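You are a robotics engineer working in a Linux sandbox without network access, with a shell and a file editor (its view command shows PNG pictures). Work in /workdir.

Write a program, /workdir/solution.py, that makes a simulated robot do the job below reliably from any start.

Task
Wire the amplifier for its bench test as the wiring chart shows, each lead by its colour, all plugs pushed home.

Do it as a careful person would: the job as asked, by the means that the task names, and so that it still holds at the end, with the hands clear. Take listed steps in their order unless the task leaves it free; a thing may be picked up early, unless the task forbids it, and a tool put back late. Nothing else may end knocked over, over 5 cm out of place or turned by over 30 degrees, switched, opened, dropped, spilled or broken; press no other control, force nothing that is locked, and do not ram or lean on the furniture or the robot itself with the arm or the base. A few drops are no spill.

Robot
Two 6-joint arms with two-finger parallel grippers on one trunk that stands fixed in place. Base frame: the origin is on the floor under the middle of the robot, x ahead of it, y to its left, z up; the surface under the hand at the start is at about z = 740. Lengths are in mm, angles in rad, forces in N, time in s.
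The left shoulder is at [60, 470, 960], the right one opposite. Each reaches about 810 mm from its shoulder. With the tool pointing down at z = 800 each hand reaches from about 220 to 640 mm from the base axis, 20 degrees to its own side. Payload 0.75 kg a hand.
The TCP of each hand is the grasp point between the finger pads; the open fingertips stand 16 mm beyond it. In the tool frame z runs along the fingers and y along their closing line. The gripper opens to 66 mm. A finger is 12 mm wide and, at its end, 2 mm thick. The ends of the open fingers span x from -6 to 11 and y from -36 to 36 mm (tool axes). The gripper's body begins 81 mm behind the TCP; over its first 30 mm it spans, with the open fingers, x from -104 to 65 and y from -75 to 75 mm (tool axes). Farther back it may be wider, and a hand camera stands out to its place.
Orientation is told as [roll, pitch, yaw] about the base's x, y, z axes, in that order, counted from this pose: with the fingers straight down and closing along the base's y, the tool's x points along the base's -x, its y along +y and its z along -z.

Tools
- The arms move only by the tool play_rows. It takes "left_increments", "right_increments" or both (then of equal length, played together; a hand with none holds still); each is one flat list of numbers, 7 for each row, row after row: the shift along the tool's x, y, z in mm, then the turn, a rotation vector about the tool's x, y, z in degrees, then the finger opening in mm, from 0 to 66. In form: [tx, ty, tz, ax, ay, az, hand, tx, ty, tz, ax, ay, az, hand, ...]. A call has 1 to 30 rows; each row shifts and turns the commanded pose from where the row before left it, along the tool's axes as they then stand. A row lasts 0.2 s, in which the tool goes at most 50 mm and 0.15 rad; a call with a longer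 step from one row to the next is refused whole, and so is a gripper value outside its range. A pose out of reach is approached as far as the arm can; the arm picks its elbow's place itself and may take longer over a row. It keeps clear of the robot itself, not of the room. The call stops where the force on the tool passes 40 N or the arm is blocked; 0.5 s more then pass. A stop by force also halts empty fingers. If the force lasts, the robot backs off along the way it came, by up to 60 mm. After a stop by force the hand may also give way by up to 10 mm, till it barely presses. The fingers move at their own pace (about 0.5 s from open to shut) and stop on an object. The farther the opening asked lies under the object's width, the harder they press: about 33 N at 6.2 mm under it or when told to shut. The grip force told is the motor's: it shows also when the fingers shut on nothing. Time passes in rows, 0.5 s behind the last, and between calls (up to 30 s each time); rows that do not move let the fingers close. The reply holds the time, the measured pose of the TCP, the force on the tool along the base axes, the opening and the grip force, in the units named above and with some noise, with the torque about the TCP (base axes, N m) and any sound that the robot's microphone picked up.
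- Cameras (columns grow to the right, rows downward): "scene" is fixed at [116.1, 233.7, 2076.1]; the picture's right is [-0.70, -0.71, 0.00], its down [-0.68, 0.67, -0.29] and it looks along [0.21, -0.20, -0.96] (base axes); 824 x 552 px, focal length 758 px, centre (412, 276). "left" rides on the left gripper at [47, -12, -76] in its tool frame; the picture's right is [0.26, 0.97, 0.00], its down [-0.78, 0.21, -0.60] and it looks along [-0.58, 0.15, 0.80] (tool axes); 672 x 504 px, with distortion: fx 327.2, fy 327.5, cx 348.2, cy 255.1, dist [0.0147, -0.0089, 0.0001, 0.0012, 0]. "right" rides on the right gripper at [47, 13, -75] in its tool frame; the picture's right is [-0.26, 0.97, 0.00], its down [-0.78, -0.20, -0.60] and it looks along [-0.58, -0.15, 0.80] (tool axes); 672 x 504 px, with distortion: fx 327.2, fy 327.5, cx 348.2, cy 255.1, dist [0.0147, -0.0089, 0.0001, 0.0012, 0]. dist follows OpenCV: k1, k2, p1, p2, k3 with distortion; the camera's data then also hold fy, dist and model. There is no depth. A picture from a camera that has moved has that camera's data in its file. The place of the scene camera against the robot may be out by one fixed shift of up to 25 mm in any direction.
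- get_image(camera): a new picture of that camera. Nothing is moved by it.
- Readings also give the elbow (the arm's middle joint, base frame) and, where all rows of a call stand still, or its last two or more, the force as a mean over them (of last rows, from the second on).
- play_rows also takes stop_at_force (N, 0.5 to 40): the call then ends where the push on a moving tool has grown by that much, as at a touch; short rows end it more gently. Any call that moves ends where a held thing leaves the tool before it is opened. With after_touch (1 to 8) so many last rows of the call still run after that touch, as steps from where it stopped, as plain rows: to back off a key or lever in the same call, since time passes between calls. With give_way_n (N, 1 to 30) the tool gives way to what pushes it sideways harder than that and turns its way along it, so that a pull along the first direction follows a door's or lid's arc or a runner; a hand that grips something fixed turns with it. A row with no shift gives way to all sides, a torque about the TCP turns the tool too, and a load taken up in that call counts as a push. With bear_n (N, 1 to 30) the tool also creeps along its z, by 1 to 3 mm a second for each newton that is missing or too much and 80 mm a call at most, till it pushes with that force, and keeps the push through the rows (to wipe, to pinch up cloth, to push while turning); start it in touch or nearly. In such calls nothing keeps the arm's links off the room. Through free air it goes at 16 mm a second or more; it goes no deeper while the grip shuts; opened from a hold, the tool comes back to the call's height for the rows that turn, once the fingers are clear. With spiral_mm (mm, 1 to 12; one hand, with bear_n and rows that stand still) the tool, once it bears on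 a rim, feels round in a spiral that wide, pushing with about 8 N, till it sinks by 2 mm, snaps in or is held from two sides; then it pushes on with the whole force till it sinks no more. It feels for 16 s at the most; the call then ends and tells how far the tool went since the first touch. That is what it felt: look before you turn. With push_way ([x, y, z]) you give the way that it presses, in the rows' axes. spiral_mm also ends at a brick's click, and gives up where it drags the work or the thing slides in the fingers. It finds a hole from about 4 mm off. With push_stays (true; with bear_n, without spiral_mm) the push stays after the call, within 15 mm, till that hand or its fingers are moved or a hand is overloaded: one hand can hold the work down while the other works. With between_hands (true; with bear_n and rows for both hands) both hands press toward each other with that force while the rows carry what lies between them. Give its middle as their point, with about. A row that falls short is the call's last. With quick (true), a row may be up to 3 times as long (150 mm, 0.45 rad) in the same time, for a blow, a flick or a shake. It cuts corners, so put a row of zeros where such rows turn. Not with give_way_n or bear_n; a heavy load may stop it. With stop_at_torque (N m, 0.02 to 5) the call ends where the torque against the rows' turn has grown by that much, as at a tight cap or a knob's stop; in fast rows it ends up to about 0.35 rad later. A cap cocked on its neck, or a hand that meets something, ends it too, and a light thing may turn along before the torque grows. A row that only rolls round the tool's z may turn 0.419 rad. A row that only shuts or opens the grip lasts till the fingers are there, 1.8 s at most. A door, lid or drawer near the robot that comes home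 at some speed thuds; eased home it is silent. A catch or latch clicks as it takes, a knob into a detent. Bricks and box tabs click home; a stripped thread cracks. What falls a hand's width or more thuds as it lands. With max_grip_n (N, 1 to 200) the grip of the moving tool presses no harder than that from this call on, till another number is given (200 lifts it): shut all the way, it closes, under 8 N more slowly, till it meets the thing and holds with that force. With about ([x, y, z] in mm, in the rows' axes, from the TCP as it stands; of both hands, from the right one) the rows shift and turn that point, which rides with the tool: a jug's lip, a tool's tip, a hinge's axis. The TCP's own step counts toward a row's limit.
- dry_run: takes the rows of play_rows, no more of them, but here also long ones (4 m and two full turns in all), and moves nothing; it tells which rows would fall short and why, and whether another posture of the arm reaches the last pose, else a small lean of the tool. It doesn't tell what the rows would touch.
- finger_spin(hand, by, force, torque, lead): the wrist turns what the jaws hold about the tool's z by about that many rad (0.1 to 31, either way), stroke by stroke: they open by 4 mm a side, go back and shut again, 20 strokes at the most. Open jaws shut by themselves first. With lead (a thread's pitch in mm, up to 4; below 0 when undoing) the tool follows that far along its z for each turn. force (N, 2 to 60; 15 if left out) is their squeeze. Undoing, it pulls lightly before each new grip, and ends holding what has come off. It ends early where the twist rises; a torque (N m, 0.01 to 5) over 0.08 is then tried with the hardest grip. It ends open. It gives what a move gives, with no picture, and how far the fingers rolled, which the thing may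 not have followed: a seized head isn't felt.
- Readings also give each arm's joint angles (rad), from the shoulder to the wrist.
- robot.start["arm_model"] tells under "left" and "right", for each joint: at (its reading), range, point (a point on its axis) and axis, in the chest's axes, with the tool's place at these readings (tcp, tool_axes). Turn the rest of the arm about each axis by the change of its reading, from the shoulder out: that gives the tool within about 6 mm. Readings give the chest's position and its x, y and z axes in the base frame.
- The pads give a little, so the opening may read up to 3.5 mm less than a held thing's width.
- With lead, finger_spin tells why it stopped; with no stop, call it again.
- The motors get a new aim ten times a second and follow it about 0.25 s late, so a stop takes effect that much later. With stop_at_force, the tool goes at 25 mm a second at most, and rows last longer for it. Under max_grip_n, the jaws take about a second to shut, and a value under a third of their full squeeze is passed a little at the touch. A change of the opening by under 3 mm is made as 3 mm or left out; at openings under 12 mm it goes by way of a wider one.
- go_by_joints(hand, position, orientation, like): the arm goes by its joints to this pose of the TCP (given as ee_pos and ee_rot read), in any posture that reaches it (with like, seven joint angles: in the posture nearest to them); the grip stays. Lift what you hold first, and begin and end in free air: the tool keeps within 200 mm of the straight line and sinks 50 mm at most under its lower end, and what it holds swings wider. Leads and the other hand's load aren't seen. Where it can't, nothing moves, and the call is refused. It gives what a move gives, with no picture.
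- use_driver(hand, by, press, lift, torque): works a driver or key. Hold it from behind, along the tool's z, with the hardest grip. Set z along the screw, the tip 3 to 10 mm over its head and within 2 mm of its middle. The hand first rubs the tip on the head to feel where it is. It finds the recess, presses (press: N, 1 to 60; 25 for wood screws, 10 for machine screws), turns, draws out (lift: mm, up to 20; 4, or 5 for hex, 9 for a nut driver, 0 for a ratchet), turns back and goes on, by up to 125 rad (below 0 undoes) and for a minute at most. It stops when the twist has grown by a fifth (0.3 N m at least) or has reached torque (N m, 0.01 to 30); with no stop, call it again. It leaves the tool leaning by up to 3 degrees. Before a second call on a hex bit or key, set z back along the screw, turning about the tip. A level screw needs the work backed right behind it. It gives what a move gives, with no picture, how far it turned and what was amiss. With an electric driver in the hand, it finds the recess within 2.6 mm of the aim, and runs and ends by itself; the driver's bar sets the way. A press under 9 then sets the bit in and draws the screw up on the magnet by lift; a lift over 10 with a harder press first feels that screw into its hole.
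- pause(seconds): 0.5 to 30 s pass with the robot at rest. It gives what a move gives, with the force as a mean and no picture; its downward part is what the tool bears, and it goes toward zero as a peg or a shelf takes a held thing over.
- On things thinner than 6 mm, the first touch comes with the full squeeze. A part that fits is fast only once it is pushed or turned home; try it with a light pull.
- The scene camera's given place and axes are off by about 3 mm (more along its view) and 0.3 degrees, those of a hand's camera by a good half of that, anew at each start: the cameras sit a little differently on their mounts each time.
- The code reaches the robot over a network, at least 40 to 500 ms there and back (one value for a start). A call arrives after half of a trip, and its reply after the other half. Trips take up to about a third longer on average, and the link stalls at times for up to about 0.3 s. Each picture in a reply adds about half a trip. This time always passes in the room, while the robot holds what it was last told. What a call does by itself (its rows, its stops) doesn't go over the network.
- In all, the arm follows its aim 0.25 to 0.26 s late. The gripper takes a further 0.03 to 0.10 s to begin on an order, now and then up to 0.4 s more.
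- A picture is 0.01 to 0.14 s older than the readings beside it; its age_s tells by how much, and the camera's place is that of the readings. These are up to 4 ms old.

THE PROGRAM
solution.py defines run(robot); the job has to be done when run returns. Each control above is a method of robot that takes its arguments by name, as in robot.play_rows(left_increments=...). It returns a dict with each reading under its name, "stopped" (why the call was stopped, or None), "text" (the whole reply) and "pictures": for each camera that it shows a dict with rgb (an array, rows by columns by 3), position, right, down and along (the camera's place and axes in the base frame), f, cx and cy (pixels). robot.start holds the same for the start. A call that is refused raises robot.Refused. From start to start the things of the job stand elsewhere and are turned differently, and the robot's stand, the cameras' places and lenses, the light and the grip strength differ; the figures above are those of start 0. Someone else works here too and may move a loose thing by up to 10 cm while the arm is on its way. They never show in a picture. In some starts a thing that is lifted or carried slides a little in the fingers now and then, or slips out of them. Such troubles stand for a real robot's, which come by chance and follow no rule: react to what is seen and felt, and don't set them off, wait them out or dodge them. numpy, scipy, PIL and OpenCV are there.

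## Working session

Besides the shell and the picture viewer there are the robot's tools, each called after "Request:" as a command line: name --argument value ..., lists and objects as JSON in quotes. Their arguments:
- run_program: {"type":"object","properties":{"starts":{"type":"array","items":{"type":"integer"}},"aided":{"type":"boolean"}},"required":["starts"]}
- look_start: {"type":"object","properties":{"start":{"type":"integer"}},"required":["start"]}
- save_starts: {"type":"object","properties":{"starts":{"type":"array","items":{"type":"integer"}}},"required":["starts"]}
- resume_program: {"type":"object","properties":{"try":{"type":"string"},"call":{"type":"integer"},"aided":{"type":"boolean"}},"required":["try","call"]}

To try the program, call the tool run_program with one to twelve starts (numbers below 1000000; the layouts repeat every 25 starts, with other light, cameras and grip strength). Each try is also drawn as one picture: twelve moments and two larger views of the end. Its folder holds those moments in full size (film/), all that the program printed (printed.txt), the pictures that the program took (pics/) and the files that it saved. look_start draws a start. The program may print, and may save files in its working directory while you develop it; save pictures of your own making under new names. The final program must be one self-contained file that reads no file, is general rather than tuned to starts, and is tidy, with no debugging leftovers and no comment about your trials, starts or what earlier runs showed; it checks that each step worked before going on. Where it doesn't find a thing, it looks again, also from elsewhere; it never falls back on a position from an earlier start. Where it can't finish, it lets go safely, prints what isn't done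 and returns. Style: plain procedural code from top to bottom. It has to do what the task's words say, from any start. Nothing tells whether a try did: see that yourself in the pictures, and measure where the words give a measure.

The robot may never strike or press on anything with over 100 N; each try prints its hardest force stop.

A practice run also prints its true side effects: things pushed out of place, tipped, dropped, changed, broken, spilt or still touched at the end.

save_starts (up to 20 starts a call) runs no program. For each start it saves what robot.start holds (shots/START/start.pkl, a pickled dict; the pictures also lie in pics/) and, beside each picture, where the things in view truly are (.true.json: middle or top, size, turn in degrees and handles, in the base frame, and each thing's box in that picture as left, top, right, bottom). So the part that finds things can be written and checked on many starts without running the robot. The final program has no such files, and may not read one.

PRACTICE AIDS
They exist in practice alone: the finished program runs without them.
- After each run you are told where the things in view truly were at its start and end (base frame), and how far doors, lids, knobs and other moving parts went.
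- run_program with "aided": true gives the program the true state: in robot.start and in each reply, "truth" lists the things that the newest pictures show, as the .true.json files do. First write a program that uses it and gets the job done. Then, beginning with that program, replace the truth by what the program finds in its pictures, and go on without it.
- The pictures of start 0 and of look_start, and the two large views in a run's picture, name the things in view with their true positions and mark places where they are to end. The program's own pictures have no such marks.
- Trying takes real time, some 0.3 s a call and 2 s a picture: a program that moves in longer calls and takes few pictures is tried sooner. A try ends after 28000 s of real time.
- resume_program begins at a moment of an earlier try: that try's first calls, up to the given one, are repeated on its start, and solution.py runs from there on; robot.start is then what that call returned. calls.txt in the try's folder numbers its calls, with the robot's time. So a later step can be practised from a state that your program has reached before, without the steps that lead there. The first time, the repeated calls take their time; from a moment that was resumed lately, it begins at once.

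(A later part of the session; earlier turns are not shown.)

```bash
cd /workdir && cat src/c_plug.py src/d_move.py
```

```text
# ---------------------------------------------------------------- plugs

def plug_parts(colour):
    """Body, boot, first stretch of cord and pin, each as the points of a convex part."""
    half, squareness, pin, radius = PLUGS[colour]
    angles = np.linspace(0, 2 * np.pi, 32, endpoint=False)
    circle = np.c_[np.cos(angles), np.sin(angles)]
    square = circle / (abs(circle) ** squareness).sum(1, keepdims=True) ** (1 / squareness)

    def part(section, *rings):
        return np.vstack([np.c_[np.full(len(section), x), r * section] for x, r in rings])

    return [part(square, (0, half - 0.5), (-0.5, half), (0.5 - BODY, half), (-BODY, half - 0.5)),
            part(circle, (-BODY, 4.15), (-BODY - BOOT, 2.72)),
            part(circle, (-BODY - BOOT, 2.3), (-BODY - BOOT - 8, 2.6)),
            part(circle, (0, radius), (pin - radius, radius), (pin, 0.4 * radius))]


def plug_shape(T, colour):
    return [place(T, part) for part in plug_parts(colour)]


def middle(T):
    return place(T, [-BODY / 2, 0, 0])


def tint(view, colour):
    """How strongly each pixel shows the colour, and whether it does."""
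    if colour not in view:
        r, g, b = np.moveaxis(view["balanced"], -1, 0)
        top, bottom = view["balanced"].max(2), view["balanced"].min(2)
        if colour == "black":
            size = int(30 * view["arm"]["lens"][0] / (view["camera"][2, 3] - TABLE))
            ground = cv2.morphologyEx(cv2.blur(view["grey"], (3, 3)), cv2.MORPH_CLOSE, np.ones((size, size)))
            dark = view["grey"] < np.clip(0.64 * ground, 0.42 * view["light"], 0.75 * view["light"])
            view[colour] = -view["grey"], dark & (top - bottom < 12 + 0.2 * top)
        else:
            strength = {"red": r - np.maximum(g, b), "green": g - np.maximum(r, b),
                        "blue": b - np.maximum(r, g), "yellow": np.minimum(r, g) - b}[colour]
            view[colour] = np.maximum(strength, 0), strength > 8 + 0.18 * top
    return view[colour]


def things_in(view, colours):
    return np.any([tint(view, colour)[1] for colour in colours], 0)


def pixels_per_mm(view, T):
    return view["arm"]["lens"][0] / np.linalg.norm(middle(T) - view["camera"][:3, 3])


def outline(view, T, colour):
    """Points of the plug on its outline in the picture, and the outline's normals."""
    parts = plug_parts(colour)
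    pixels = [project(view, place(T, part)).astype(np.float32) for part in parts]
    hulls = [cv2.convexHull(p, returnPoints=False)[:, 0] for p in pixels]
    points, normals = [], []
    for i in (0, 1):
        loop = np.r_[hulls[i], hulls[i][0]]
        sides = np.diff(pixels[i][loop], axis=0)
        lengths = np.linalg.norm(sides, axis=1) + 1e-6
        run = np.r_[0, np.cumsum(lengths)]
        stations = np.arange(0, run[-1], max(1.5, run[-1] / 160))
        spots = np.transpose([np.interp(stations, run, c) for c in np.c_[parts[i][loop], pixels[i][loop]].T])
        others = [pixels[j][hulls[j]] for j in range(4) if j != i]
        free = [all(cv2.pointPolygonTest(o, tuple(s[3:]), True) < -1 for o in others) for s in spots]
        points.append(spots[free, :3])
        normals.append((sides[:, ::-1] * [1, -1] / lengths[:, None])[np.searchsorted(run, stations, "right") - 1][free])
    return np.vstack(points), np.vstack(normals)


def find_edges(image, pixels, normals, reach):
    """Where along each normal the image falls most steeply, and by how much."""
    steps = np.arange(-reach - 2.5, reach + 2.6, 0.25)
    profiles = sample(image, pixels[:, None] + normals[:, None] * steps[:, None], np.nan)
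    kernel = -np.arange(-10, 11) * np.exp(-(np.arange(-10, 11) / 3.6) ** 2 / 2)
    falls = cv2.filter2D(np.nan_to_num(profiles), -1, kernel[None] / kernel[:10].sum())[:, 10:-10]
    steps = steps[10:-10]
    best = np.argmax(falls * (1 - 0.3 * (steps / reach) ** 2), 1).clip(2, len(steps) - 3)
    around = [falls[np.arange(len(best)), best + k] for k in (-2, 0, 2)]
    found = (around[1] >= np.maximum(around[0], around[2])) & np.isfinite(profiles).all(1)
    return steps[best] + 0.5 * peak(*around), np.maximum(around[1], 0) * found


def fit_plug(view, colour, expected, doubt, reach):
    """Fit a plug's pose to its outline, starting within reach (mm) of where it is expected.

    The doubts are in mm and degrees, along and about the plug's axes, at its middle.
    Gives the pose, and the share of the outline that agrees with it.
    """
    strength, coloured = tint(view, colour)
    doubt = np.r_[doubt[:3], np.radians(doubt[3:])]

    def posed(x):
        return expected @ shift(-BODY / 2, 0, 0) @ twist(x * doubt) @ shift(BODY / 2, 0, 0)

    x = np.zeros(6)
    for span in np.maximum(reach * pixels_per_mm(view, expected) * np.array([1, 0.7, 0.45, 0.25, 0.1, 0, 0]), 2.0):
        points, normals = outline(view, posed(x), colour)
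        pixels = project(view, place(posed(x), points))
        offsets, falls = find_edges(strength, pixels, normals, span)
        edges = pixels + normals * offsets[:, None]
        clear = sample(view["blind"], edges + normals, 1.0) < 0.5
        usable = clear & (sample(coloured, edges - 2 * normals) > 0.3) & (falls > 0)
        if usable.sum() < 15:
            return expected, 0.0
        weights = np.clip(falls / np.percentile(falls[usable], 60), 0, 1) ** 2 * usable
        for _ in range(3):
            off, *nudged = [((project(view, place(posed(x + d), points)) - edges) * normals).sum(1)
                            for d in np.vstack([np.zeros(6), np.eye(6) / 100])]
            slopes = (np.array(nudged) - off).T * 100
            trust = weights / (1 + (off / (span / 3)) ** 2) / (span / 3) ** 2
            x -= np.linalg.solve(slopes.T * trust @ slopes + np.eye(6), slopes.T * trust @ off + x)
    return posed(x), ((abs(off) < 1) & (weights > 0.2)).sum() / max(clear.sum(), 0.6 * len(clear))


def table_level(job):
    return job["rig"][2] - SOCKET_HEIGHT


def top_view(job, view, level):
    """The pixels at which a picture shows each square mm of the table, and which of these it does show."""
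    x, y = np.mgrid[MAP_CORNER[0]:MAP_CORNER[0] + MAP_SIZE[0], MAP_CORNER[1]:MAP_CORNER[1] + MAP_SIZE[1]]
    ground = np.stack([x, y, np.full(x.shape, level)], -1)
    pixels = project(view, ground)
    distance = np.linalg.norm(ground - view["camera"][:3, 3], axis=-1)
    hidden = view["blind"].copy()
    for socket in job["plugged"]:
        hidden |= grow(silhouette(view, plug_shape(socket_frame(job, socket), COLOURS[socket])), 4)
    seen = (sample(hidden, pixels, 1.0) < 0.5) & (place(inverse(rig_frame(job["rig"])), ground)[..., 0] < -3)
    return pixels, seen & (distance < min(480, 2.4 * (view["camera"][2, 3] - level)))


def socket_frame(job, socket):
    return rig_frame(job["rig"]) @ shift(0, SOCKETS[socket][0], 0)


def guess_plug(view, colour, cover, spot):
    """The pose near a spot whose shadow from the camera best fits a square piece of the colour map."""
    eye, size, best = view["camera"][:3, 3], 44, (0.0, None)
    for yaw in np.radians(np.arange(0, 360, 15)):
        T = shift(*spot) @ turn(2, yaw) @ shift(BODY / 2, 0, 0)
        shadows = []
        for part in plug_shape(T, colour)[:3]:
            flat = eye + (part - eye) * ((spot[2] - eye[2]) / (part[:, 2:] - eye[2]))
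            corners = cv2.convexHull((((flat - spot)[:, 1::-1] + size) * 8).astype(np.int32))
            shadows.append(cv2.fillConvexPoly(np.zeros((2 * size + 1,) * 2, np.uint8), corners, 1, 8, 3) > 0)
        body, whole = shadows[0], np.any(shadows, 0)
        tail, rim = whole & ~body, grow(body | shadows[1], 3) & ~grow(shadows[2], 3) & ~whole
        pattern = 0.75 * body / body.sum() + 0.25 * tail / max(tail.sum(), 1) - rim / rim.sum()
        scores = cv2.matchTemplate(cover, pattern.astype(np.float32), cv2.TM_CCORR)
        where = np.array(np.unravel_index(scores.argmax(), scores.shape)) - len(scores) // 2
        if scores.max() > best[0]:
            best = scores.max(), shift(*where, 0) @ T
    return best


def find_plugs(job, view, colour):
    """The loose plugs of a colour that a picture shows, the clearest first."""
    level = table_level(job) + PLUGS[colour][0]
    pixels, seen = top_view(job, view, level)
    own = sample(tint(view, colour)[1], pixels)
    crossed = ~grow(~grow(own > 0.5, 4), 4) & (sample(things_in(view, set(WIRING) - {colour}), pixels) > 0.3)
    cover = np.where(seen, np.maximum(own, 0.7 * crossed), 0.4).astype(np.float32)
    thickness = cv2.distanceTransform((cover > 0.5).astype(np.uint8), cv2.DIST_L2, 5)
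    thickness[grow(thickness > 16, 16)] = 0
    cover, found = np.pad(cover, 60, constant_values=0.4), []
    for _ in range(14):
        row, column = np.unravel_index(thickness.argmax(), thickness.shape)
        if thickness[row, column] < 4.5:
            break
        cv2.circle(thickness, (int(column), int(row)), 13, 0, -1)
        spot = np.array([MAP_CORNER[0] + row, MAP_CORNER[1] + column, level])
        score, T = guess_plug(view, colour, cover[row:row + 121, column:column + 121], spot)
        if score < 0.5:
            continue
        T, agreement = fit_plug(view, colour, T, (5, 5, 2.5, 8, 2.5, 12), 3.0)
        for roll in (-0.5, 0.5) if agreement < 0.9 else ():
            rolled, likeness = fit_plug(view, colour, T @ turn(0, roll), (3, 3, 2.5, 15, 4, 5), 2.0)
            T, agreement = (rolled, likeness) if likeness > agreement + 0.08 else (T, agreement)
        job.setdefault("dbg", []).append((colour, T, score, agreement))  # DEV
        if agreement > 0.6 and agreement + score > 1.22 and abs(middle(T)[2] - level) < 12:
            found.append((agreement + score, T))
            for part in plug_shape(T, colour)[:2]:
                corners = (part[:, 1::-1] - MAP_CORNER[::-1]).astype(np.int32)
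                cv2.fillConvexPoly(thickness, cv2.convexHull(corners), 0)
    plugs = []
    for _, T in sorted(found, key=lambda entry: -entry[0]):
        if all(np.linalg.norm(middle(T) - middle(other)) > 11 for other in plugs):
            plugs.append(T)
    return plugs


def sighting(view, T, colour):
    """A plug in a picture, and what shows round it: 1 for other things, 0 for the table, nan if hidden.

    Dark patches that keep close to a plug or a coloured cord are taken for shadows.
    """
    mm = round(pixels_per_mm(view, T))
    own = grow(silhouette(view, plug_shape(T, colour)), mm)
    coloured, dark = (~grow(own | view["blind"] | ~things_in(view, colours), mm)
                      for colours in (set(WIRING) - {"black"}, ["black"]))
    _, patches = cv2.connectedComponents(np.uint8(dark))
    things = coloured | np.isin(patches, patches[dark & ~grow(coloured | own, 7 * mm)])
    around = np.where(own | view["blind"], np.nan, grow(things, 2 * mm))
    return {"view": view, "pose": T, "around": around.astype(np.float32)}


def is_crossed(seen, colour, along):
    """Whether something reaches over a plug ahead of the grip."""
    half = PLUGS[colour][0]
    top = shift(*seen["pose"][:3, 3] + [0, 0, half]) @ turn(2, heading(seen["pose"]))
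    flanks = place(top, [(x, y, 0) for x in range(-along, 12) for y in (-half - 3, half + 3)])
    return (sample(seen["around"], project(seen["view"], flanks)) > 0.5).sum() > 2


def plug_in_socket(job, view, socket):
    """How far out of its socket a picture shows a plug of the right colour to be; None if it shows none."""
    colour, home = COLOURS[socket], socket_frame(job, socket)
    starts = [home @ shift(-out, 0, 0) @ turn(0, roll)
              for out in np.arange(0, PLUGS[colour][2], 6) for roll in (-0.3, 0.3)]
    fits = [fit_plug(view, colour, T, (3, 0.7, 0.7, 15, 2, 2), 3.0) for T in starts]
    T, agreement = max(fits, key=lambda fit: fit[1])
    x, y, z = place(inverse(home), T[:3, 3])
    LOG[-1].setdefault("fits", []).append((colour, T)); say("   in socket", socket, np.array([x, y, z]), "agree %.2f" % agreement)  # DEV
    return -x if agreement > 0.4 and np.hypot(y, z) < 4 else None
# ---------------------------------------------------------------- moving

def take_reply(job, arm, reply):
    """Note a reply's readings and sounds. A stop leaves both arms aiming at where they are."""
    listen(job, reply)
    for side, each in job["arms"].items():
        tool = read_tool(reply, side)
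        each.update(q=posture(each, tool), gap=reply[side + "_finger_gap"], force=reply[side + "_contact_force"])
        if reply["stopped"]:
            each.update(aim=tool, adrift=True)
    job["calls"] = job.get("calls", 0) + 1; job["reply"] = reply  # DEV
    say(f"     c{job['calls']} {arm['side'][0]} t={reply['clock']:.0f}", true_tool(arm)[:3, 3], "q", np.round(arm["q"] * 100).astype(int), "lag", np.round((posture(arm, arm["aim"]) - arm["q"]) * 1e3).astype(int), "F", reply[arm["side"] + "_contact_force"], "gap", arm["gap"], reply.get("heard") or "", reply["stopped"] or "")  # DEV
    if reply["stopped"]:
        raise Setback(reply["stopped"])


def play(job, arm, aims):
    """Lead the commanded pose through these poses."""
    rows = []
    for aim in aims:
        start, move = arm["aim"], untwist(inverse(arm["aim"]) @ aim)
        count = int(max(np.linalg.norm(move[:3]) / 48, np.linalg.norm(move[3:]) / 0.145)) + 1
        for k in range(1, count + 1):
            step = untwist(inverse(arm["aim"]) @ start @ twist(move * k / count))
            rows.append([*step[:3], *np.degrees(step[3:]), arm["opening"]])
            arm["aim"] = arm["aim"] @ twist(step)
    for first in range(0, len(rows), 30):
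        increments = {arm["side"] + "_increments": np.ravel(rows[first:first + 30]).tolist()}
        take_reply(job, arm, job["robot"].play_rows(**increments))


def drive(job, arm, postures, push=None):
    """Take the arm through these readings, and push with a force if one is given.

    Each joint's aim leads by what friction and weight hold it back, which is learnt on the way.
    """
    load = 0 if push is None else levers(arm, arm["q"]) @ push / STIFFNESS
    start, last, aims = true_tool(arm), arm["q"], []
    for q in postures:
        ahead = (q - last) * arm["way"]
        arm["way"] = np.where(ahead < -DEAD_BAND, -arm["way"], arm["way"])
        moving = (ahead > 0) | (ahead < -DEAD_BAND)
        last = np.where(moving, q, last)
        aims.append(forward(arm, q + arm["sag"] + arm["way"] * arm["friction"] + load))
    arm["parked"] = False
    play(job, arm, aims + aims[-1:])
    if push is None:
        arm["lag doubt"] += np.linalg.norm(true_tool(arm)[:3, 3] - start[:3, 3]) / 40
        arm["lag doubt"] = max(arm["lag doubt"] / (1 + arm["lag doubt"]), 0.3)
        miss = np.clip(postures[-1] - arm["q"], -0.012, 0.012) * moving * LAG_GAINS * arm["lag doubt"]
        arm["sag"] = arm["sag"] + miss * SAG_SHARE
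        arm["friction"] = np.maximum(arm["friction"] + miss * (1 - SAG_SHARE) * arm["way"], 0)
    say("        miss", np.round((postures[-1] - arm["q"]) * 1e3, 1), (arm["way"] * (1 + moving)).astype(int), "sag", arm["sag"] * 1e3, "fr", arm["friction"] * 1e3)  # DEV


def set_fingers(job, arm, opening):
    arm["opening"] = float(opening)
    play(job, arm, [arm["aim"]] * 3)


def pin_down_aim(job, arm):
    """Command the present pose outright, so that the commanded pose is known again."""
    if arm["adrift"]:
        arm["aim"] = forward(arm, arm["q"] + arm["sag"])
        angles = Rotation.from_matrix((arm["aim"] @ lean(0))[:3, :3]).as_euler("xyz")
        take_reply(job, arm, job["robot"].go_by_joints(
            hand=arm["side"], position=arm["aim"][:3, 3].tolist(), orientation=angles.tolist()))
        arm["adrift"] = False


def straight(arm, start, goal, step):
    """The readings along the straight way between two tool poses."""
    move = untwist(inverse(start) @ goal)
    count = int(max(np.linalg.norm(move[:3]), 300 * np.linalg.norm(move[3:])) / step) + 1
    return np.array([readings_for(arm, start @ twist(move * k / count)) for k in range(1, count + 1)])


def swing(arm, start, goal, step):
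    """The readings between two tool poses as all joints turn evenly."""
    ends = readings_for(arm, start), readings_for(arm, goal)
    count = int((abs(ends[1] - ends[0]) * [650, 650, 450, 300, 300, 300]).max() / step) + 1
    return np.linspace(*ends, count + 1)[1:]


def glide(job, arm, *goals, step=19.0):
    stations = [true_tool(arm), *goals]
    drive(job, arm, np.vstack([straight(arm, *leg, step) for leg in zip(stations, stations[1:])]))


def hand_points(opening):
    """Points along the edges of the hand's parts, in the tool's frame."""
    blocks = [np.array(list(itertools.product(*zip(*block)))) for block in HAND_BLOCKS]
    parts = np.array(finger_parts(opening) + blocks)
    ends = np.array([(a, a | bit) for a in range(8) for bit in (1, 2, 4) if not a & bit])
    return np.linspace(parts[:, ends[:, 0]], parts[:, ends[:, 1]], 7).reshape(-1, 3)


def clearance(job, points):
    """How far the nearest of these points is from the boxes, the chart and the plugs in the sockets."""
    blocks = [((0, y - half, -60), (200, y + half, top)) for y, half, top, _ in BOXES]
    blocks += [((-11, -400, -60), (200, 380, 8 - SOCKET_HEIGHT)), ((120, -400, -60), (300, 380, 280))]
    blocks += [((-50, SOCKETS[name][0] - 8, -8), (0, SOCKETS[name][0] + 8, 8)) for name in job["plugged"]]
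    local = place(inverse(rig_frame(job["rig"])), points)
    return min(np.maximum(np.subtract(low, local), local - high).max(1).min() for low, high in blocks)


def is_free(job, arm, path):
    """Whether the hand and its load stay well clear along a path, the more so away from its ends."""
    if (path < JOINT_LOW - 0.1).any() or (path > JOINT_HIGH + 0.1).any():
        return False
    if abs(np.diff(path, axis=0, prepend=[arm["q"]])).max() > 0.3:
        return False
    points = hand_points(max(arm["gap"], arm["opening"]))
    if arm["held"]:
        points = np.vstack([points, *plug_shape(arm["held"]["pose"], arm["held"]["colour"])])
    tools = true_tool(arm, np.vstack([arm["q"], path]))
    room = np.array([min(clearance(job, p), p[:, 2].min() - table_level(job) - 15)
                     for p in (place(T, points) for T in tools)])
    wanted = [room[end] - 2 + 0.15 * np.linalg.norm(tools[:, :3, 3] - tools[end, :3, 3], axis=1) for end in (0, -1)]
    return (room > np.minimum(np.minimum(*wanted), 25)).all()


def travel(job, arm, goal):
    """Bring the tool to a pose through free air, with the other arm out of the way."""
    for other in job["arms"].values():
        if other is not arm:
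            park(job, other)
    follow_free_way(job, arm, goal)


def follow_free_way(job, arm, goal):
    pin_down_aim(job, arm)
    start = true_tool(arm)
    rise = [shift(-25, 0, np.clip(TABLE + 130 - T[2, 3], 0, 60)) @ T for T in (start, goal)]
    between = (start[1, 3] + goal[1, 3]) / 2
    hub = shift(330, between, TABLE + 170) @ turn(2, -0.7 * arm["outward"]) @ lean(20)
    for vias in ([], rise[1:], rise[:1], rise, [hub], [rise[0], hub, rise[1]]):
        stations = [start, *vias, goal]
        for way in (straight, swing):
            path = np.vstack([way(arm, *leg, 28 if arm["held"] else 38) for leg in zip(stations, stations[1:])])
            if is_free(job, arm, path):
                say("   way", len(vias), way.__name__, len(path))  # DEV
                return drive(job, arm, path)
    raise Setback("there is no free way")


def park(job, arm):
    if not arm["parked"]:
        x, y, z = PARKED
        follow_free_way(job, arm, viewpoint(x, y * arm["outward"], z, -20 * arm["outward"], 10))
        arm["parked"] = True


def viewpoint(x, y, z, yaw, tilt):
    return shift(x, y, z) @ turn(2, np.radians(yaw)) @ lean(tilt)
```

```bash
cd /workdir && cat src/e_plan.py
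```

```text
# ---------------------------------------------------------------- choosing grips

def new_grip(colour, tilt, along, roll=0, flip=0, height=1.0):
    """A grip: degrees of tilt and roll against the plug, mm behind its front, mm of air under the fingers."""
    opening = 2 * PLUGS[colour][0] + (11 if roll == 0 else 8)
    return {"tilt": tilt, "along": along, "roll": roll, "flip": flip, "height": height, "opening": opening}


def grip_pose(T, colour, grip):
    """The tool's pose for a grip on a lying plug."""
    spot = place(T, [-grip["along"], 0, 0])
    pitch = np.degrees(np.arcsin(T[2, 0])) * (-1) ** grip["flip"]
    tool = shift(*spot) @ turn(2, heading(T) + grip["flip"] * np.pi) @ lean(grip["tilt"] + pitch, grip["roll"])
    tool = tool @ shift(-(FINGER[0][1] + FINGER[0][2]) / 2, 0, -FINGER[0][0])
    tips = [(x, y, FINGER[0][0]) for x in FINGER[0][1:3] for y in np.array([-1, 1]) * (grip["opening"] / 2 + 2)]
    floor = spot[2] - PLUGS[colour][0] + grip["height"]
    return tool @ shift(0, 0, (floor - place(tool, tips)[:, 2].min()) / tool[2, 2])


def strain(job, arm, T, opening):
    """How awkward it is to come to a tool pose along the fingers; endless where that can't be done."""
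    q = np.array([readings_for(arm, T), readings_for(arm, T @ shift(0, 0, -HOVER))])
    margins = np.minimum(q - JOINT_LOW, JOINT_HIGH - q).min(0)
    if margins.min() < 0:
        return np.inf
    room = clearance(job, place(T, hand_points(opening)))
    return np.inf if room < 2 else np.exp(-margins / 0.2).sum() + 3 * np.exp(-room / 4)


def crowding(job, plug, colour, grip):
    """How much lies where the fingers come down and close, going by all sightings of the plug."""
    sides = np.linspace(PLUGS[colour][0] + 1.5, grip["opening"] / 2 + 3, 4)
    room = list(itertools.product(np.linspace(-2, 9, 4), np.r_[sides, -sides], (15, 11, 7, 3)))
    hits = []
    for seen in plug:
        points, eye = place(grip_pose(seen["pose"], colour, grip), room), seen["view"]["camera"][:3, 3]
        behind = eye + (points - eye) * (table_level(job) - eye[2]) / (points[:, 2:] - eye[2])
        on_table = place(inverse(rig_frame(job["rig"])), behind)[:, 0] < -3
        hits.append(np.where(on_table, sample(seen["around"], project(seen["view"], points), np.nan), np.nan))
    share = np.mean((np.nansum(hits, 0) / np.maximum(np.isfinite(hits).sum(0), 1)) ** 2)
    return 6 * (1 - np.exp(-share / 0.15))


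def mistrust(job, T, grip):
    """The cost of trying again where grips have failed, the more so with a grip like theirs."""
    cost, scales = 0, {"tilt": 25, "along": 6, "roll": 15, "flip": 1, "height": 3}
    for spot, failed in job["failed grips"]:
        if np.linalg.norm(middle(T) - spot) < 20:
            cost += 1 + 2.5 * np.exp(-sum(((grip[key] - failed[key]) / size) ** 2 for key, size in scales.items()))
    return cost


def best_roll(job, arm, held, socket):
    """The strain of putting a held plug into a socket, and the roll about the pin at which it is least."""
    home = socket_frame(job, socket)
    return min((strain(job, arm, home @ turn(0, roll) @ inverse(held), 24) + 1.3 * roll ** 2, roll)
               for roll in np.radians(np.arange(-40, 41, 10)))


def push_costs(job, socket, alongs):
    """The arms, tilts and places along the plug with which a socket can be plugged, the easiest first."""
    colour, pushes = COLOURS[socket], []
    for arm, tilt, along in itertools.product(job["arms"].values(), (15, 20, 25, 30, 35), alongs):
        held = inverse(grip_pose(np.eye(4), colour, new_grip(colour, tilt, along)))
        cost = best_roll(job, arm, held, socket)[0] + ((tilt - 22) / 30) ** 2 + ((along - 16.5) / 8) ** 2
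        if cost < np.inf:
            pushes.append((cost, arm, tilt, along))
    return sorted(pushes, key=lambda push: push[0])


def plan_direct(job, plug, colour, pushes):
    """The best grip that takes a plug from where it lies into its socket."""
    T, best = plug[-1]["pose"], {"cost": np.inf}
    for (cost, arm, tilt, along), roll in itertools.product(pushes, (0, -10, 10)):
        grip = new_grip(colour, tilt, along, roll)
        cost += (roll / 12) ** 2 + mistrust(job, T, grip)
        if cost < best["cost"]:
            cost += strain(job, arm, grip_pose(T, colour, grip), grip["opening"])
        if cost < best["cost"]:
            cost += crowding(job, plug, colour, grip)
        if cost < best["cost"]:
            best = {"cost": cost, "arm": arm, "plug": plug, "grip": grip, "spot": None}
    return best


def relay_picks(job, plug, colour):
    """The best grips that merely lift a plug."""
    T, options, picks = plug[-1]["pose"], [], []
    for tilt, along, roll, flip, height in itertools.product(
            range(-10, 41, 10), (16, 8, 25), (0, -12, 12, -22, 22, -32, 32), (0, 1), (1.0, 4.5)):
        grip = new_grip(colour, tilt, along, roll, flip, height)
        cost = (tilt / 60) ** 2 + ((along - 16) / 14) ** 2 + (roll / 25) ** 2 + 0.3 * flip + (height > 1)
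        options.append((cost + mistrust(job, T, grip), grip))
    for cost, grip in sorted(options, key=lambda option: option[0]):
        if len(picks) >= 10 and cost > picks[9][0]:
            break
        for arm in job["arms"].values():
            total = cost + strain(job, arm, grip_pose(T, colour, grip), grip["opening"])
            if total < np.inf:
                picks.append((total + crowding(job, plug, colour, grip), arm, grip))
        picks.sort(key=lambda pick: pick[0])
    return picks[:10]


def clutter(job, T):
    """How crowded a spot on the table is for laying down a plug."""
    points = place(T, [(x, 0, 0) for x in range(-48, 33, 8)])
    cells = np.clip(points[:, :2] - MAP_CORNER, 0, np.subtract(MAP_SIZE, 1)).astype(int)
    room = job["room"][cells[:, 0], cells[:, 1]]
    near_rig = np.exp(place(inverse(rig_frame(job["rig"])), middle(T))[0] / 15 + 6)
    return 3 * np.exp(-room[2:7].min() / 8) + np.exp(-room.min() / 5) + near_rig


def relay_spots(job, T, colour):
    """Places to lay a plug down, the best first: cost, pose, and the pose if its cord turns it half back."""
    ends = [socket_frame(job, socket)[:3, 3] for socket in WIRING[colour] if socket in job["plugged"]]
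    centred, spots = shift(*-middle(T)[:2], 0) @ T, []
    for x, y, angle in itertools.product(range(270, 451, 30), range(-390, 241, 30), range(-120, 121, 30)):
        laid, sprung = (shift(x, y, 0) @ turn(2, np.radians(part)) @ centred for part in (angle, angle / 2))
        distance = np.linalg.norm(middle(laid) - middle(T))
        if 25 < distance < 300 and all(np.linalg.norm(middle(laid) - end) < CORD_REACH for end in ends):
            spots.append((distance / 200 + (angle / 70) ** 2 + clutter(job, laid), laid, sprung))
    return sorted(spots, key=lambda spot: spot[0])


def plan_relay(job, plug, colour, pushes):
    """The best way to lay a plug down elsewhere, so that it can be gripped for its socket."""
    def regrip_cost(T):
        grips = [(cost, arm, new_grip(colour, tilt, along)) for cost, arm, tilt, along in pushes if along == 16]
        return min((cost + strain(job, arm, grip_pose(T, colour, grip), grip["opening"])
                    for cost, arm, grip in grips), default=np.inf)

    picks, best = relay_picks(job, plug, colour), {"cost": np.inf}
    for cost, laid, sprung in relay_spots(job, plug[-1]["pose"], colour)[:300]:
        if not picks or not pushes or cost + picks[0][0] + pushes[0][0] > best["cost"]:
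            break
        cost += regrip_cost(laid)
        if cost + picks[0][0] < best["cost"]:
            cost += np.clip(regrip_cost(sprung) - AWKWARD + 1, 0, 1.5)
        for pick_cost, arm, grip in picks:
            if cost + pick_cost < best["cost"]:
                total = cost + pick_cost + strain(job, arm, grip_pose(laid, colour, grip), grip["opening"])
                if total < best["cost"]:
                    best = {"cost": total, "arm": arm, "plug": plug, "grip": grip, "spot": laid}
    return best


def choose_plan(job, plugs, socket, pushes):
    """Which of these plugs to take and how; with a spot, it is only to be laid down there."""
    colour = COLOURS[socket]
    plan = min((plan_direct(job, plug, colour, pushes) for plug in plugs), key=lambda plan: plan["cost"])
    say("== direct", colour, socket, "%.2f" % plan["cost"], "arm" in plan and (plan["arm"]["side"], plan["grip"], "crowd %.2f" % crowding(job, plan["plug"], colour, plan["grip"])))  # DEV
    if plan["cost"] > AWKWARD + job["relays"].count(socket):
        relay = min((plan_relay(job, plug, colour, pushes) for plug in plugs), key=lambda plan: plan["cost"])
        say("== relay %.2f" % relay["cost"], "arm" in relay and (relay["arm"]["side"], relay["grip"], np.r_[middle(relay["spot"]), np.degrees(heading(relay["spot"]))], "crowd %.2f" % crowding(job, relay["plug"], colour, relay["grip"])))  # DEV
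        plan = relay if relay["cost"] < plan["cost"] + AWKWARD else plan
    if plan["cost"] == np.inf:
        raise Setback(f"the {colour} plug can't be reached")
    return plan


def lead_order(job):
    """The colours in an order in which finished leads hang over the fewest loose plugs."""
    def covered(first, later):
        low, high = sorted(SOCKETS[socket][0] for socket in WIRING[first])
        x, y, _ = place(inverse(rig_frame(job["rig"])), np.reshape(job["last seen"].get(later, []), (-1, 3))).T
        return np.sum(np.exp(-np.maximum(low - y, y - high).clip(0) / 40) / (1 + np.exp(-(x + 200) / 30)))

    return min(itertools.permutations(WIRING),
               key=lambda order: sum(covered(*pair) for pair in itertools.combinations(order, 2)))
```

```bash
cd /workdir && cat src/f_steps.py
```

```text
# ---------------------------------------------------------------- looking round

def survey(job):
    """Find the rig, and calibrate both arms on its lettering."""
    for side, spots in PANEL_VIEWS.items():
        arm = job["arms"][side]
        arm["opening"] = OPEN
        for spot in spots:
            job["tag"] = "survey"  # DEV
            travel(job, arm, viewpoint(*spot))
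            view, count = look(job, arm), len(job["sightings"][side])
            note_fingertips(view)
            if not (count and register(job, view, (12, 8, 4) if count < 3 else (6, 4))):
                register(job, view, (12, 8, 4), from_title=True)
    if min(len(seen) for seen in job["sightings"].values()) < 3:
        raise Setback("the boxes weren't found")


def look_from(job, arm, pose):
    """A picture from a pose of the open hand, placed by the landmarks that it shows."""
    arm["opening"] = OPEN
    travel(job, arm, pose)
    view = look(job, arm)
    note_fingertips(view)
    register(job, view, (4,))
    return view


def scan(job, side, spot, colours):
    """Look at a part of the table: note what is clear, and give the loose plugs of these colours."""
    job["tag"] = "scan"  # DEV
    view = look_from(job, job["arms"][side], viewpoint(*spot))
    pixels, seen = top_view(job, view, table_level(job) + 3)
    job["clear"][seen] = sample(things_in(view, WIRING), pixels)[seen] < 0.5
    job["room"] = cv2.distanceTransform(job["clear"].astype(np.uint8), cv2.DIST_L2, 5)
    plugs = []
    for colour in colours:
        poses = find_plugs(job, view, colour)
        plugs += [[sighting(view, T, colour)] for T in poses]
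        if poses:
            job["last seen"][colour] = [middle(T) for T in poses]
        say("   found", colour, [np.r_[middle(T), np.degrees(heading(T))] for T in poses]); LOG[-1].setdefault("fits", []).extend((colour, T) for T in poses)  # DEV
    return plugs


def locate(job, colour):
    """The loose plugs of a colour, each a list of sightings; sought first where they were last seen."""
    def distance(view):
        centre = place(viewpoint(*view[1]), [-40, 0, 240])
        return min((np.linalg.norm(centre - spot) for spot in job["last seen"].get(colour, [])), default=0)

    for side, spot in sorted(TABLE_VIEWS[:4], key=distance) + sorted(TABLE_VIEWS[4:], key=distance):
        plugs = scan(job, side, spot, [colour])
        if plugs:
            return plugs
    raise Setback(f"no loose {colour} plug is in sight")


# ---------------------------------------------------------------- taking and laying down

def unrolled(held):
    """A plug's pose in the tool's frame, turned about its pin to stand square with the pads."""
    return held @ turn(0, np.arctan2(held[1, 2], held[1, 1]))


def seat(held):
    """A plug's pose in the tool's frame once the pads have centred and straightened it."""
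    x, _, z = middle(held)
    square = shift(x, 0, z) @ turn(1, np.arctan2(-held[2, 0], held[0, 0])) @ shift(BODY / 2, 0, 0)
    return square @ inverse(unrolled(held)) @ held


def come_down(job, arm, goal, distances):
    """Near a pose along the fingers in steps; gives how far the tool ends from the last step's place."""
    for distance in distances:
        glide(job, arm, goal @ shift(0, 0, -distance))
    off = place(inverse(goal @ shift(0, 0, -distance)), true_tool(arm)[:3, 3])
    say("   off", off)  # DEV
    return off


def take_hold(job, arm, T, colour, goal):
    """Come down the last stretch on a plug and grip it."""
    for distances in ((10, 4, 0), (0,)):
        x, y, z = come_down(job, arm, goal, distances)
        if z > -2 and abs(y) < 3 and abs(x) < 3:
            break
    if z < -3:
        raise Setback(f"something is in the fingers' way at the {colour} plug")
    set_fingers(job, arm, 0)
    if not 0.8 < arm["gap"] / (2 * PLUGS[colour][0]) < 1.16:
        raise Setback(f"the fingers didn't close on the {colour} plug alone")
    pose = seat(inverse(true_tool(arm)) @ T)
    arm["held"] = {"colour": colour, "pose": pose, "taken at": true_tool(arm), "blind": True, "socket": None}


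def hover(job, plan, colour):
    """Look at a plug from over its grip; gives its sightings with the new one."""
    arm, expected = plan["arm"], plan["plug"][-1]["pose"]
    job["tag"] = "hover " + colour  # DEV
    arm["opening"] = plan["grip"]["opening"]
    travel(job, arm, grip_pose(expected, colour, plan["grip"]) @ shift(0, 0, -HOVER))
    view = look(job, arm)
    for T in find_plugs(job, view, colour):
        if np.linalg.norm(middle(T) - middle(expected)) < 18 and T[:3, 0] @ expected[:3, 0] > 0.93:
            LOG[-1]["fit"] = (colour, T); say("   hover", untwist(inverse(expected) @ T) * [1, 1, 1, 57, 57, 57])  # DEV
            return plan["plug"] + [sighting(view, T, colour)]
    raise Setback(f"the {colour} plug isn't where it was")


def pick(job, plan, colour):
    """Come down on a plug, looking once more on the way, grip it and lift it from under other cords."""
    arm, grip, seen = plan["arm"], plan["grip"], plan["plug"][-1]
    come_down(job, arm, grip_pose(seen["pose"], colour, grip), (33, 18))
    job["tag"] = "near " + colour  # DEV
    T, agreement = fit_plug(look(job, arm), colour, seen["pose"], (3, 3, 1.5, 6, 2, 5), 3.0)
    LOG[-1]["fit"] = (colour, T); say("   near", untwist(inverse(seen["pose"]) @ T) * [1, 1, 1, 57, 57, 57], "agree %.2f" % agreement, middle(T), np.degrees(T[2, :2]))  # DEV
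    if agreement < 0.45:
        raise Setback(f"the {colour} plug isn't where it was")
    goal = grip_pose(T, colour, grip)
    take_hold(job, arm, T, colour, goal)
    back = shift(*-40 * T[:2, 0], 5) @ goal
    if is_crossed(seen, colour, grip["along"]) and strain(job, arm, back, 14) < AWKWARD:
        say("   crossed")  # DEV
        glide(job, arm, back, back @ shift(0, 0, -HOVER), step=12)
    else:
        glide(job, arm, goal @ shift(0, 0, -HOVER))


def let_go(job, arm):
    """Open the fingers a little and draw them back."""
    arm["held"] = None
    set_fingers(job, arm, min(max(arm["gap"] + 10, 22), OPEN))
    glide(job, arm, true_tool(arm) @ shift(0, 0, -HOVER))


def lay_down(job, arm, goal):
    travel(job, arm, goal @ shift(0, 0, -HOVER))
    come_down(job, arm, goal, (22, 8, 1.5))
    let_go(job, arm)


# ---------------------------------------------------------------- plugging in

def measure_held(job, arm, doubt, margin):
    """Measure the plug in the fingers, keeping its last pose unless another fits better by the margin.

    Gives the picture, with that plug masked out, and how well the plug's outline agrees.
    """
    held, view = arm["held"], look(job, arm)
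    view["blind"] = held["blind"] = view["blind"] & held["blind"]
    colour, expected = held["colour"], true_tool(arm) @ held["pose"]
    T, agreement = fit_plug(view, colour, expected, doubt, 3.0)
    first, bar = agreement, agreement + margin  # DEV
    bar = agreement + margin
    for slide, pitch in itertools.product((0, -5, 5), np.radians([0, -9, 9, -18, 18])):
        if max(agreement, bar) > 0.95:
            break
        start = expected @ shift(slide - BODY / 2, 0, 0) @ turn(1, pitch) @ shift(BODY / 2, 0, 0)
        other, likeness = fit_plug(view, colour, start, HELD_DOUBT, 3.0)
        if likeness > bar:
            T, agreement, bar = other, likeness, likeness + 0.03
    LOG[-1]["fit"] = (colour, T); say("   held", untwist(inverse(expected) @ T) * [1, 1, 1, 57, 57, 57], "agree %.2f first %.2f" % (agreement, first))  # DEV
    held["pose"] = inverse(true_tool(arm)) @ T
    view["blind"] = view["blind"] | grow(silhouette(view, plug_shape(T, colour)), 2)
    return view, agreement


def pin_tip(arm):
    """The frame of the held pin's tip, in the tool's frame."""
    return unrolled(arm["held"]["pose"]) @ shift(PLUGS[arm["held"]["colour"]][2], 0, 0)


def pin_depth(arm, target):
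    return (inverse(target) @ true_tool(arm) @ pin_tip(arm))[0, 3]


def pin_at(arm, target, depth):
    """The tool's pose with the pin's tip at that depth in the socket."""
    return target @ shift(depth, 0, 0) @ inverse(pin_tip(arm))


def step_in(job, arm, target, depth, force=None):
    """One small step along the socket's axis; errors of direction are taken out by halves."""
    askew = untwist(inverse(target) @ true_tool(arm) @ pin_tip(arm))[3:]
    q = readings_for(arm, target @ twist([depth, 0, 0, *askew / 2]) @ inverse(pin_tip(arm)))
    drive(job, arm, [q], None if force is None else force * target[:3, 0])
    say("        pin", (inverse(target) @ true_tool(arm) @ pin_tip(arm))[:3, 3], np.degrees(askew), force)  # DEV
    if arm["gap"] < 9:
        raise Setback("the plug has slipped")


def aim_at_socket(job, arm, socket):
    """Bring the pin before its socket from above the other cords; gives the socket as this hand sees it."""
    cost, roll = best_roll(job, arm, unrolled(arm["held"]["pose"]), socket)
    say("   roll", np.degrees(roll), cost)  # DEV
    if cost == np.inf:
        raise Setback("the plug lies badly in the fingers")
    target = socket_frame(job, socket) @ turn(0, roll)
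    travel(job, arm, shift(0, 0, 35) @ pin_at(arm, target, -42))
    glide(job, arm, shift(0, 0, 3) @ pin_at(arm, target, -31))
    for depth in (-22, -15):
        step_in(job, arm, target, depth)
    job["tag"] = "close " + socket  # DEV
    view, _ = measure_held(job, arm, np.full(6, 0.15), 0.15)
    y = SOCKETS[socket][0]
    likeness, found = match_patch(job, view, rig_frame(job["rig"]), (y, 0, 6, 6), 4, share=0.6)
    say("   socket", likeness, found if found is None else found - [0, y, 0]); LOG[-1]["socket"] = socket, found  # DEV
    return rig_frame(job["rig"]) @ shift(*found) @ turn(0, roll) if likeness > 0.65 else target


def has_snapped(job, arm):
    return job["sounds"][arm["held"]["heard"]:][-1:] == ["snap"]


def push_home(job, arm, socket, target):
    """Push ever harder, rocking a plug that sticks, and let go once it snaps; gives whether it did."""
    arm["held"].update(socket=socket, target=target, heard=len(job["sounds"]))
    force, rocking = 2.5, itertools.cycle(np.radians([2.5, -2.5, 5, -5]))
    for _ in range(30):
        depth = pin_depth(arm, target)
        if force > (13 if depth < 2.5 else 29) or np.linalg.norm(arm["force"]) > 35:
            break
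        sticks = force > 15 and depth < PLUGS[COLOURS[socket]][2] - 7
        step_in(job, arm, target @ turn(1, next(rocking) if sticks else 0.0), depth + 2, force)
        if has_snapped(job, arm):
            break
        if pin_depth(arm, target) < depth + 1.2:
            force += 3.3 if force < 17 else 1.5 if sticks else 2.5
    step_in(job, arm, target, pin_depth(arm, target) + 0.3, 2.0)
    if not has_snapped(job, arm):
        return False
    job["plugged"].add(socket)
    job["tag"] = "home " + socket; say("   HOME", socket)  # DEV
    let_go(job, arm)
    return True


def draw_back(job, arm, depth):
    """Take the pin straight out of its socket."""
    target = arm["held"]["target"]
    glide(job, arm, pin_at(arm, target, min(depth, pin_depth(arm, target))), step=5)
    arm["held"]["socket"] = None


def plug_in(job, arm, socket):
    """Put the held plug into the socket, feeling round for the hole if the pin meets the rim."""
    for _ in range(2):
        job["tag"] = "held " + socket  # DEV
        if measure_held(job, arm, HELD_DOUBT, 0.08)[1] < 0.4:
            raise Setback(f"the {COLOURS[socket]} plug isn't seen in the fingers")
        hole = aim_at_socket(job, arm, socket)
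        for y, z in PROBES:
            target = hole @ shift(0, y, z)
            for depth in (-10.5, -7, -4, -1.5):
                if depth > pin_depth(arm, target) + 1:
                    step_in(job, arm, target, depth)
            if push_home(job, arm, socket, target):
                return
            say("   FAILED", socket)  # DEV
            entered = pin_depth(arm, target) > 4
            draw_back(job, arm, -9)
            if entered:
                break
        glide(job, arm, pin_at(arm, hole, -30), shift(0, 0, 45) @ pin_at(arm, hole, -110))
    raise Setback(f"the {COLOURS[socket]} plug doesn't go into {socket}")


def push_again(job, socket, out):
    """Grip a plug that stands out of its socket by so much, and push it home."""
    colour, pushes = COLOURS[socket], push_costs(job, socket, (16,))
    if not pushes:
        raise Setback(f"{socket} can't be reached")
    _, arm, tilt, along = pushes[0]
    grip = new_grip(colour, tilt, along)
    held = inverse(grip_pose(np.eye(4), colour, grip))
    target = socket_frame(job, socket) @ turn(0, best_roll(job, arm, held, socket)[1])
    goal = target @ shift(-out, 0, 0) @ inverse(held)
    arm["opening"] = grip["opening"]
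    travel(job, arm, goal @ shift(0, 0, -HOVER))
    come_down(job, arm, goal, (33, 18))
    take_hold(job, arm, goal @ held, colour, goal)
    arm["held"]["taken at"] = None
    if not push_home(job, arm, socket, target):
        raise Setback(f"the {colour} plug doesn't go home in {socket}")


# ---------------------------------------------------------------- the job

def wire(job, socket):
    """Put a loose plug of the right colour into the socket, or lay it where it can be taken for that."""
    colour, pushes = COLOURS[socket], push_costs(job, socket, (16, 12, 20, 24))
    plan = choose_plan(job, locate(job, colour), socket, pushes)
    for last in (False, False, True):
        job["failed grips"].append((middle(plan["plug"][-1]["pose"]), plan["grip"]))
        plug = hover(job, plan, colour)
        worse = crowding(job, plug, colour, plan["grip"]) - crowding(job, plan["plug"], colour, plan["grip"])
        say("   crowding %.2f more %.2f" % (crowding(job, plug, colour, plan["grip"]), worse))  # DEV
        plan["plug"] = plug
        if worse < 0.5 or last:
            break
        job["failed grips"].pop()
        plan = choose_plan(job, [plug], socket, pushes)
    job["handled"] += 1
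    pick(job, plan, colour)
    if plan["spot"] is None:
        plug_in(job, plan["arm"], socket)
    else:
        lay_down(job, plan["arm"], grip_pose(plan["spot"], colour, plan["grip"]))
        job["last seen"][colour] = [middle(plan["spot"])]
        job["relays"].append(socket)
    job["failed grips"].pop()


def inspect(job, socket):
    """See whether a socket's plug is home, and on that occasion its neighbours'; push one that stands out."""
    looks = 0
    for pose in [socket_frame(job, socket) @ viewpoint(*spot) for spot in SOCKET_VIEWS]:
        arm = min(job["arms"].values(), key=lambda each: strain(job, each, pose, OPEN) + each["parked"] / 2)
        if strain(job, arm, pose, OPEN) > 2:
            continue
        job["tag"] = "inspect " + socket  # DEV
        view, looks = look_from(job, arm, pose), looks + 1
        near = [name for name in job["unsure"] if abs(SOCKETS[name][0] - SOCKETS[socket][0]) < 110]
        outs = {name: plug_in_socket(job, view, name) for name in near}
        for name, out in outs.items():
            if out is not None and out < 2.5:
                job["unsure"].remove(name)
                job["plugged"].add(name)
        if socket not in job["unsure"]:
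            return
        if outs[socket] is not None and looks > 1:
            job["plugged"].discard(socket)
            job["handled"] += 1
            return push_again(job, socket, outs[socket])
    job["plugged"].discard(socket)
    job["unsure"].remove(socket)


def recover(job, arm):
    """After a setback: lay down a plug that isn't home, and draw back a hand that is near something."""
    held = arm["held"]
    if held and held["socket"]:
        job["unsure"].add(held["socket"])
        if has_snapped(job, arm) or held["taken at"] is None or arm["gap"] < 9:
            return let_go(job, arm)
        draw_back(job, arm, -30)
    if held and arm["gap"] > 1.5:
        lay_down(job, arm, shift(0, 0, 2) @ held["taken at"])
    elif held or true_tool(arm)[2, 3] < TABLE + 70:
        let_go(job, arm)


def attempt(job, step, *arguments):
    """Do a step; if it doesn't work out, say why and free the hands. Gives whether it worked."""
    try:
        step(job, *arguments)
        return True
    except (Setback, job["robot"].Refused) as setback:
        print(setback)
        say("!! setback", setback)  # DEV
    for arm in job["arms"].values():
        for remedy in (recover, recover, let_go):
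            try:
                remedy(job, arm)
                break
            except (Setback, job["robot"].Refused) as setback:
                print(setback)
                say("!! setback in recovery", setback)  # DEV
    return False


def wire_all(job):
    """Plug all sockets, then look them over and mend what is amiss, till a round finds nothing to do."""
    for side, spot in TABLE_VIEWS[3::-1]:
        attempt(job, scan, side, spot, WIRING)
    sockets = [socket for colour in lead_order(job) for socket in WIRING[colour]]
    say("== order", sockets)  # DEV
    for count in range(ROUNDS):
        job["handled"], job["unsure"] = 0, set(sockets) if count else set()
        for socket in list(SOCKETS) if count else sockets:
            for _ in range(TRIES):
                if socket in job["unsure"]:
                    attempt(job, inspect, socket)
                elif socket in sockets and socket not in job["plugged"]:
                    attempt(job, wire, socket)
        if count and not job["handled"]:
            break


def run(robot):
    drawing, marks = draw_panel()
    job = {"robot": robot, "arms": {side: new_arm(robot.start, side) for side in ("left", "right")},
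           "rig": RIG_GUESS.copy(), "drawing": drawing, "marks": marks, "sightings": {"left": [], "right": []},
           "clear": np.zeros(MAP_SIZE, bool), "last seen": {}, "failed grips": [], "relays": [],
           "plugged": set(), "unsure": set(), "sounds": []}
    try:  # DEV
        work(job)  # DEV
    finally:  # DEV
        pickle.dump(dict(log=[dict(e, rgb=None) for e in LOG], job={k: v for k, v in job.items() if k not in ("robot", "drawing", "reply", "dbg")}), open("log.pkl", "wb"))  # DEV
def work(job):  # DEV
    if attempt(job, survey) or attempt(job, survey):
        wire_all(job)
    for arm in job["arms"].values():
        attempt(job, park, arm)
    missing = [f"{colour} in {socket}" for socket, colour in COLOURS.items() if socket not in job["plugged"]]
    print("Not done: " + ", ".join(missing) if missing else "All ten plugs are home.")
```

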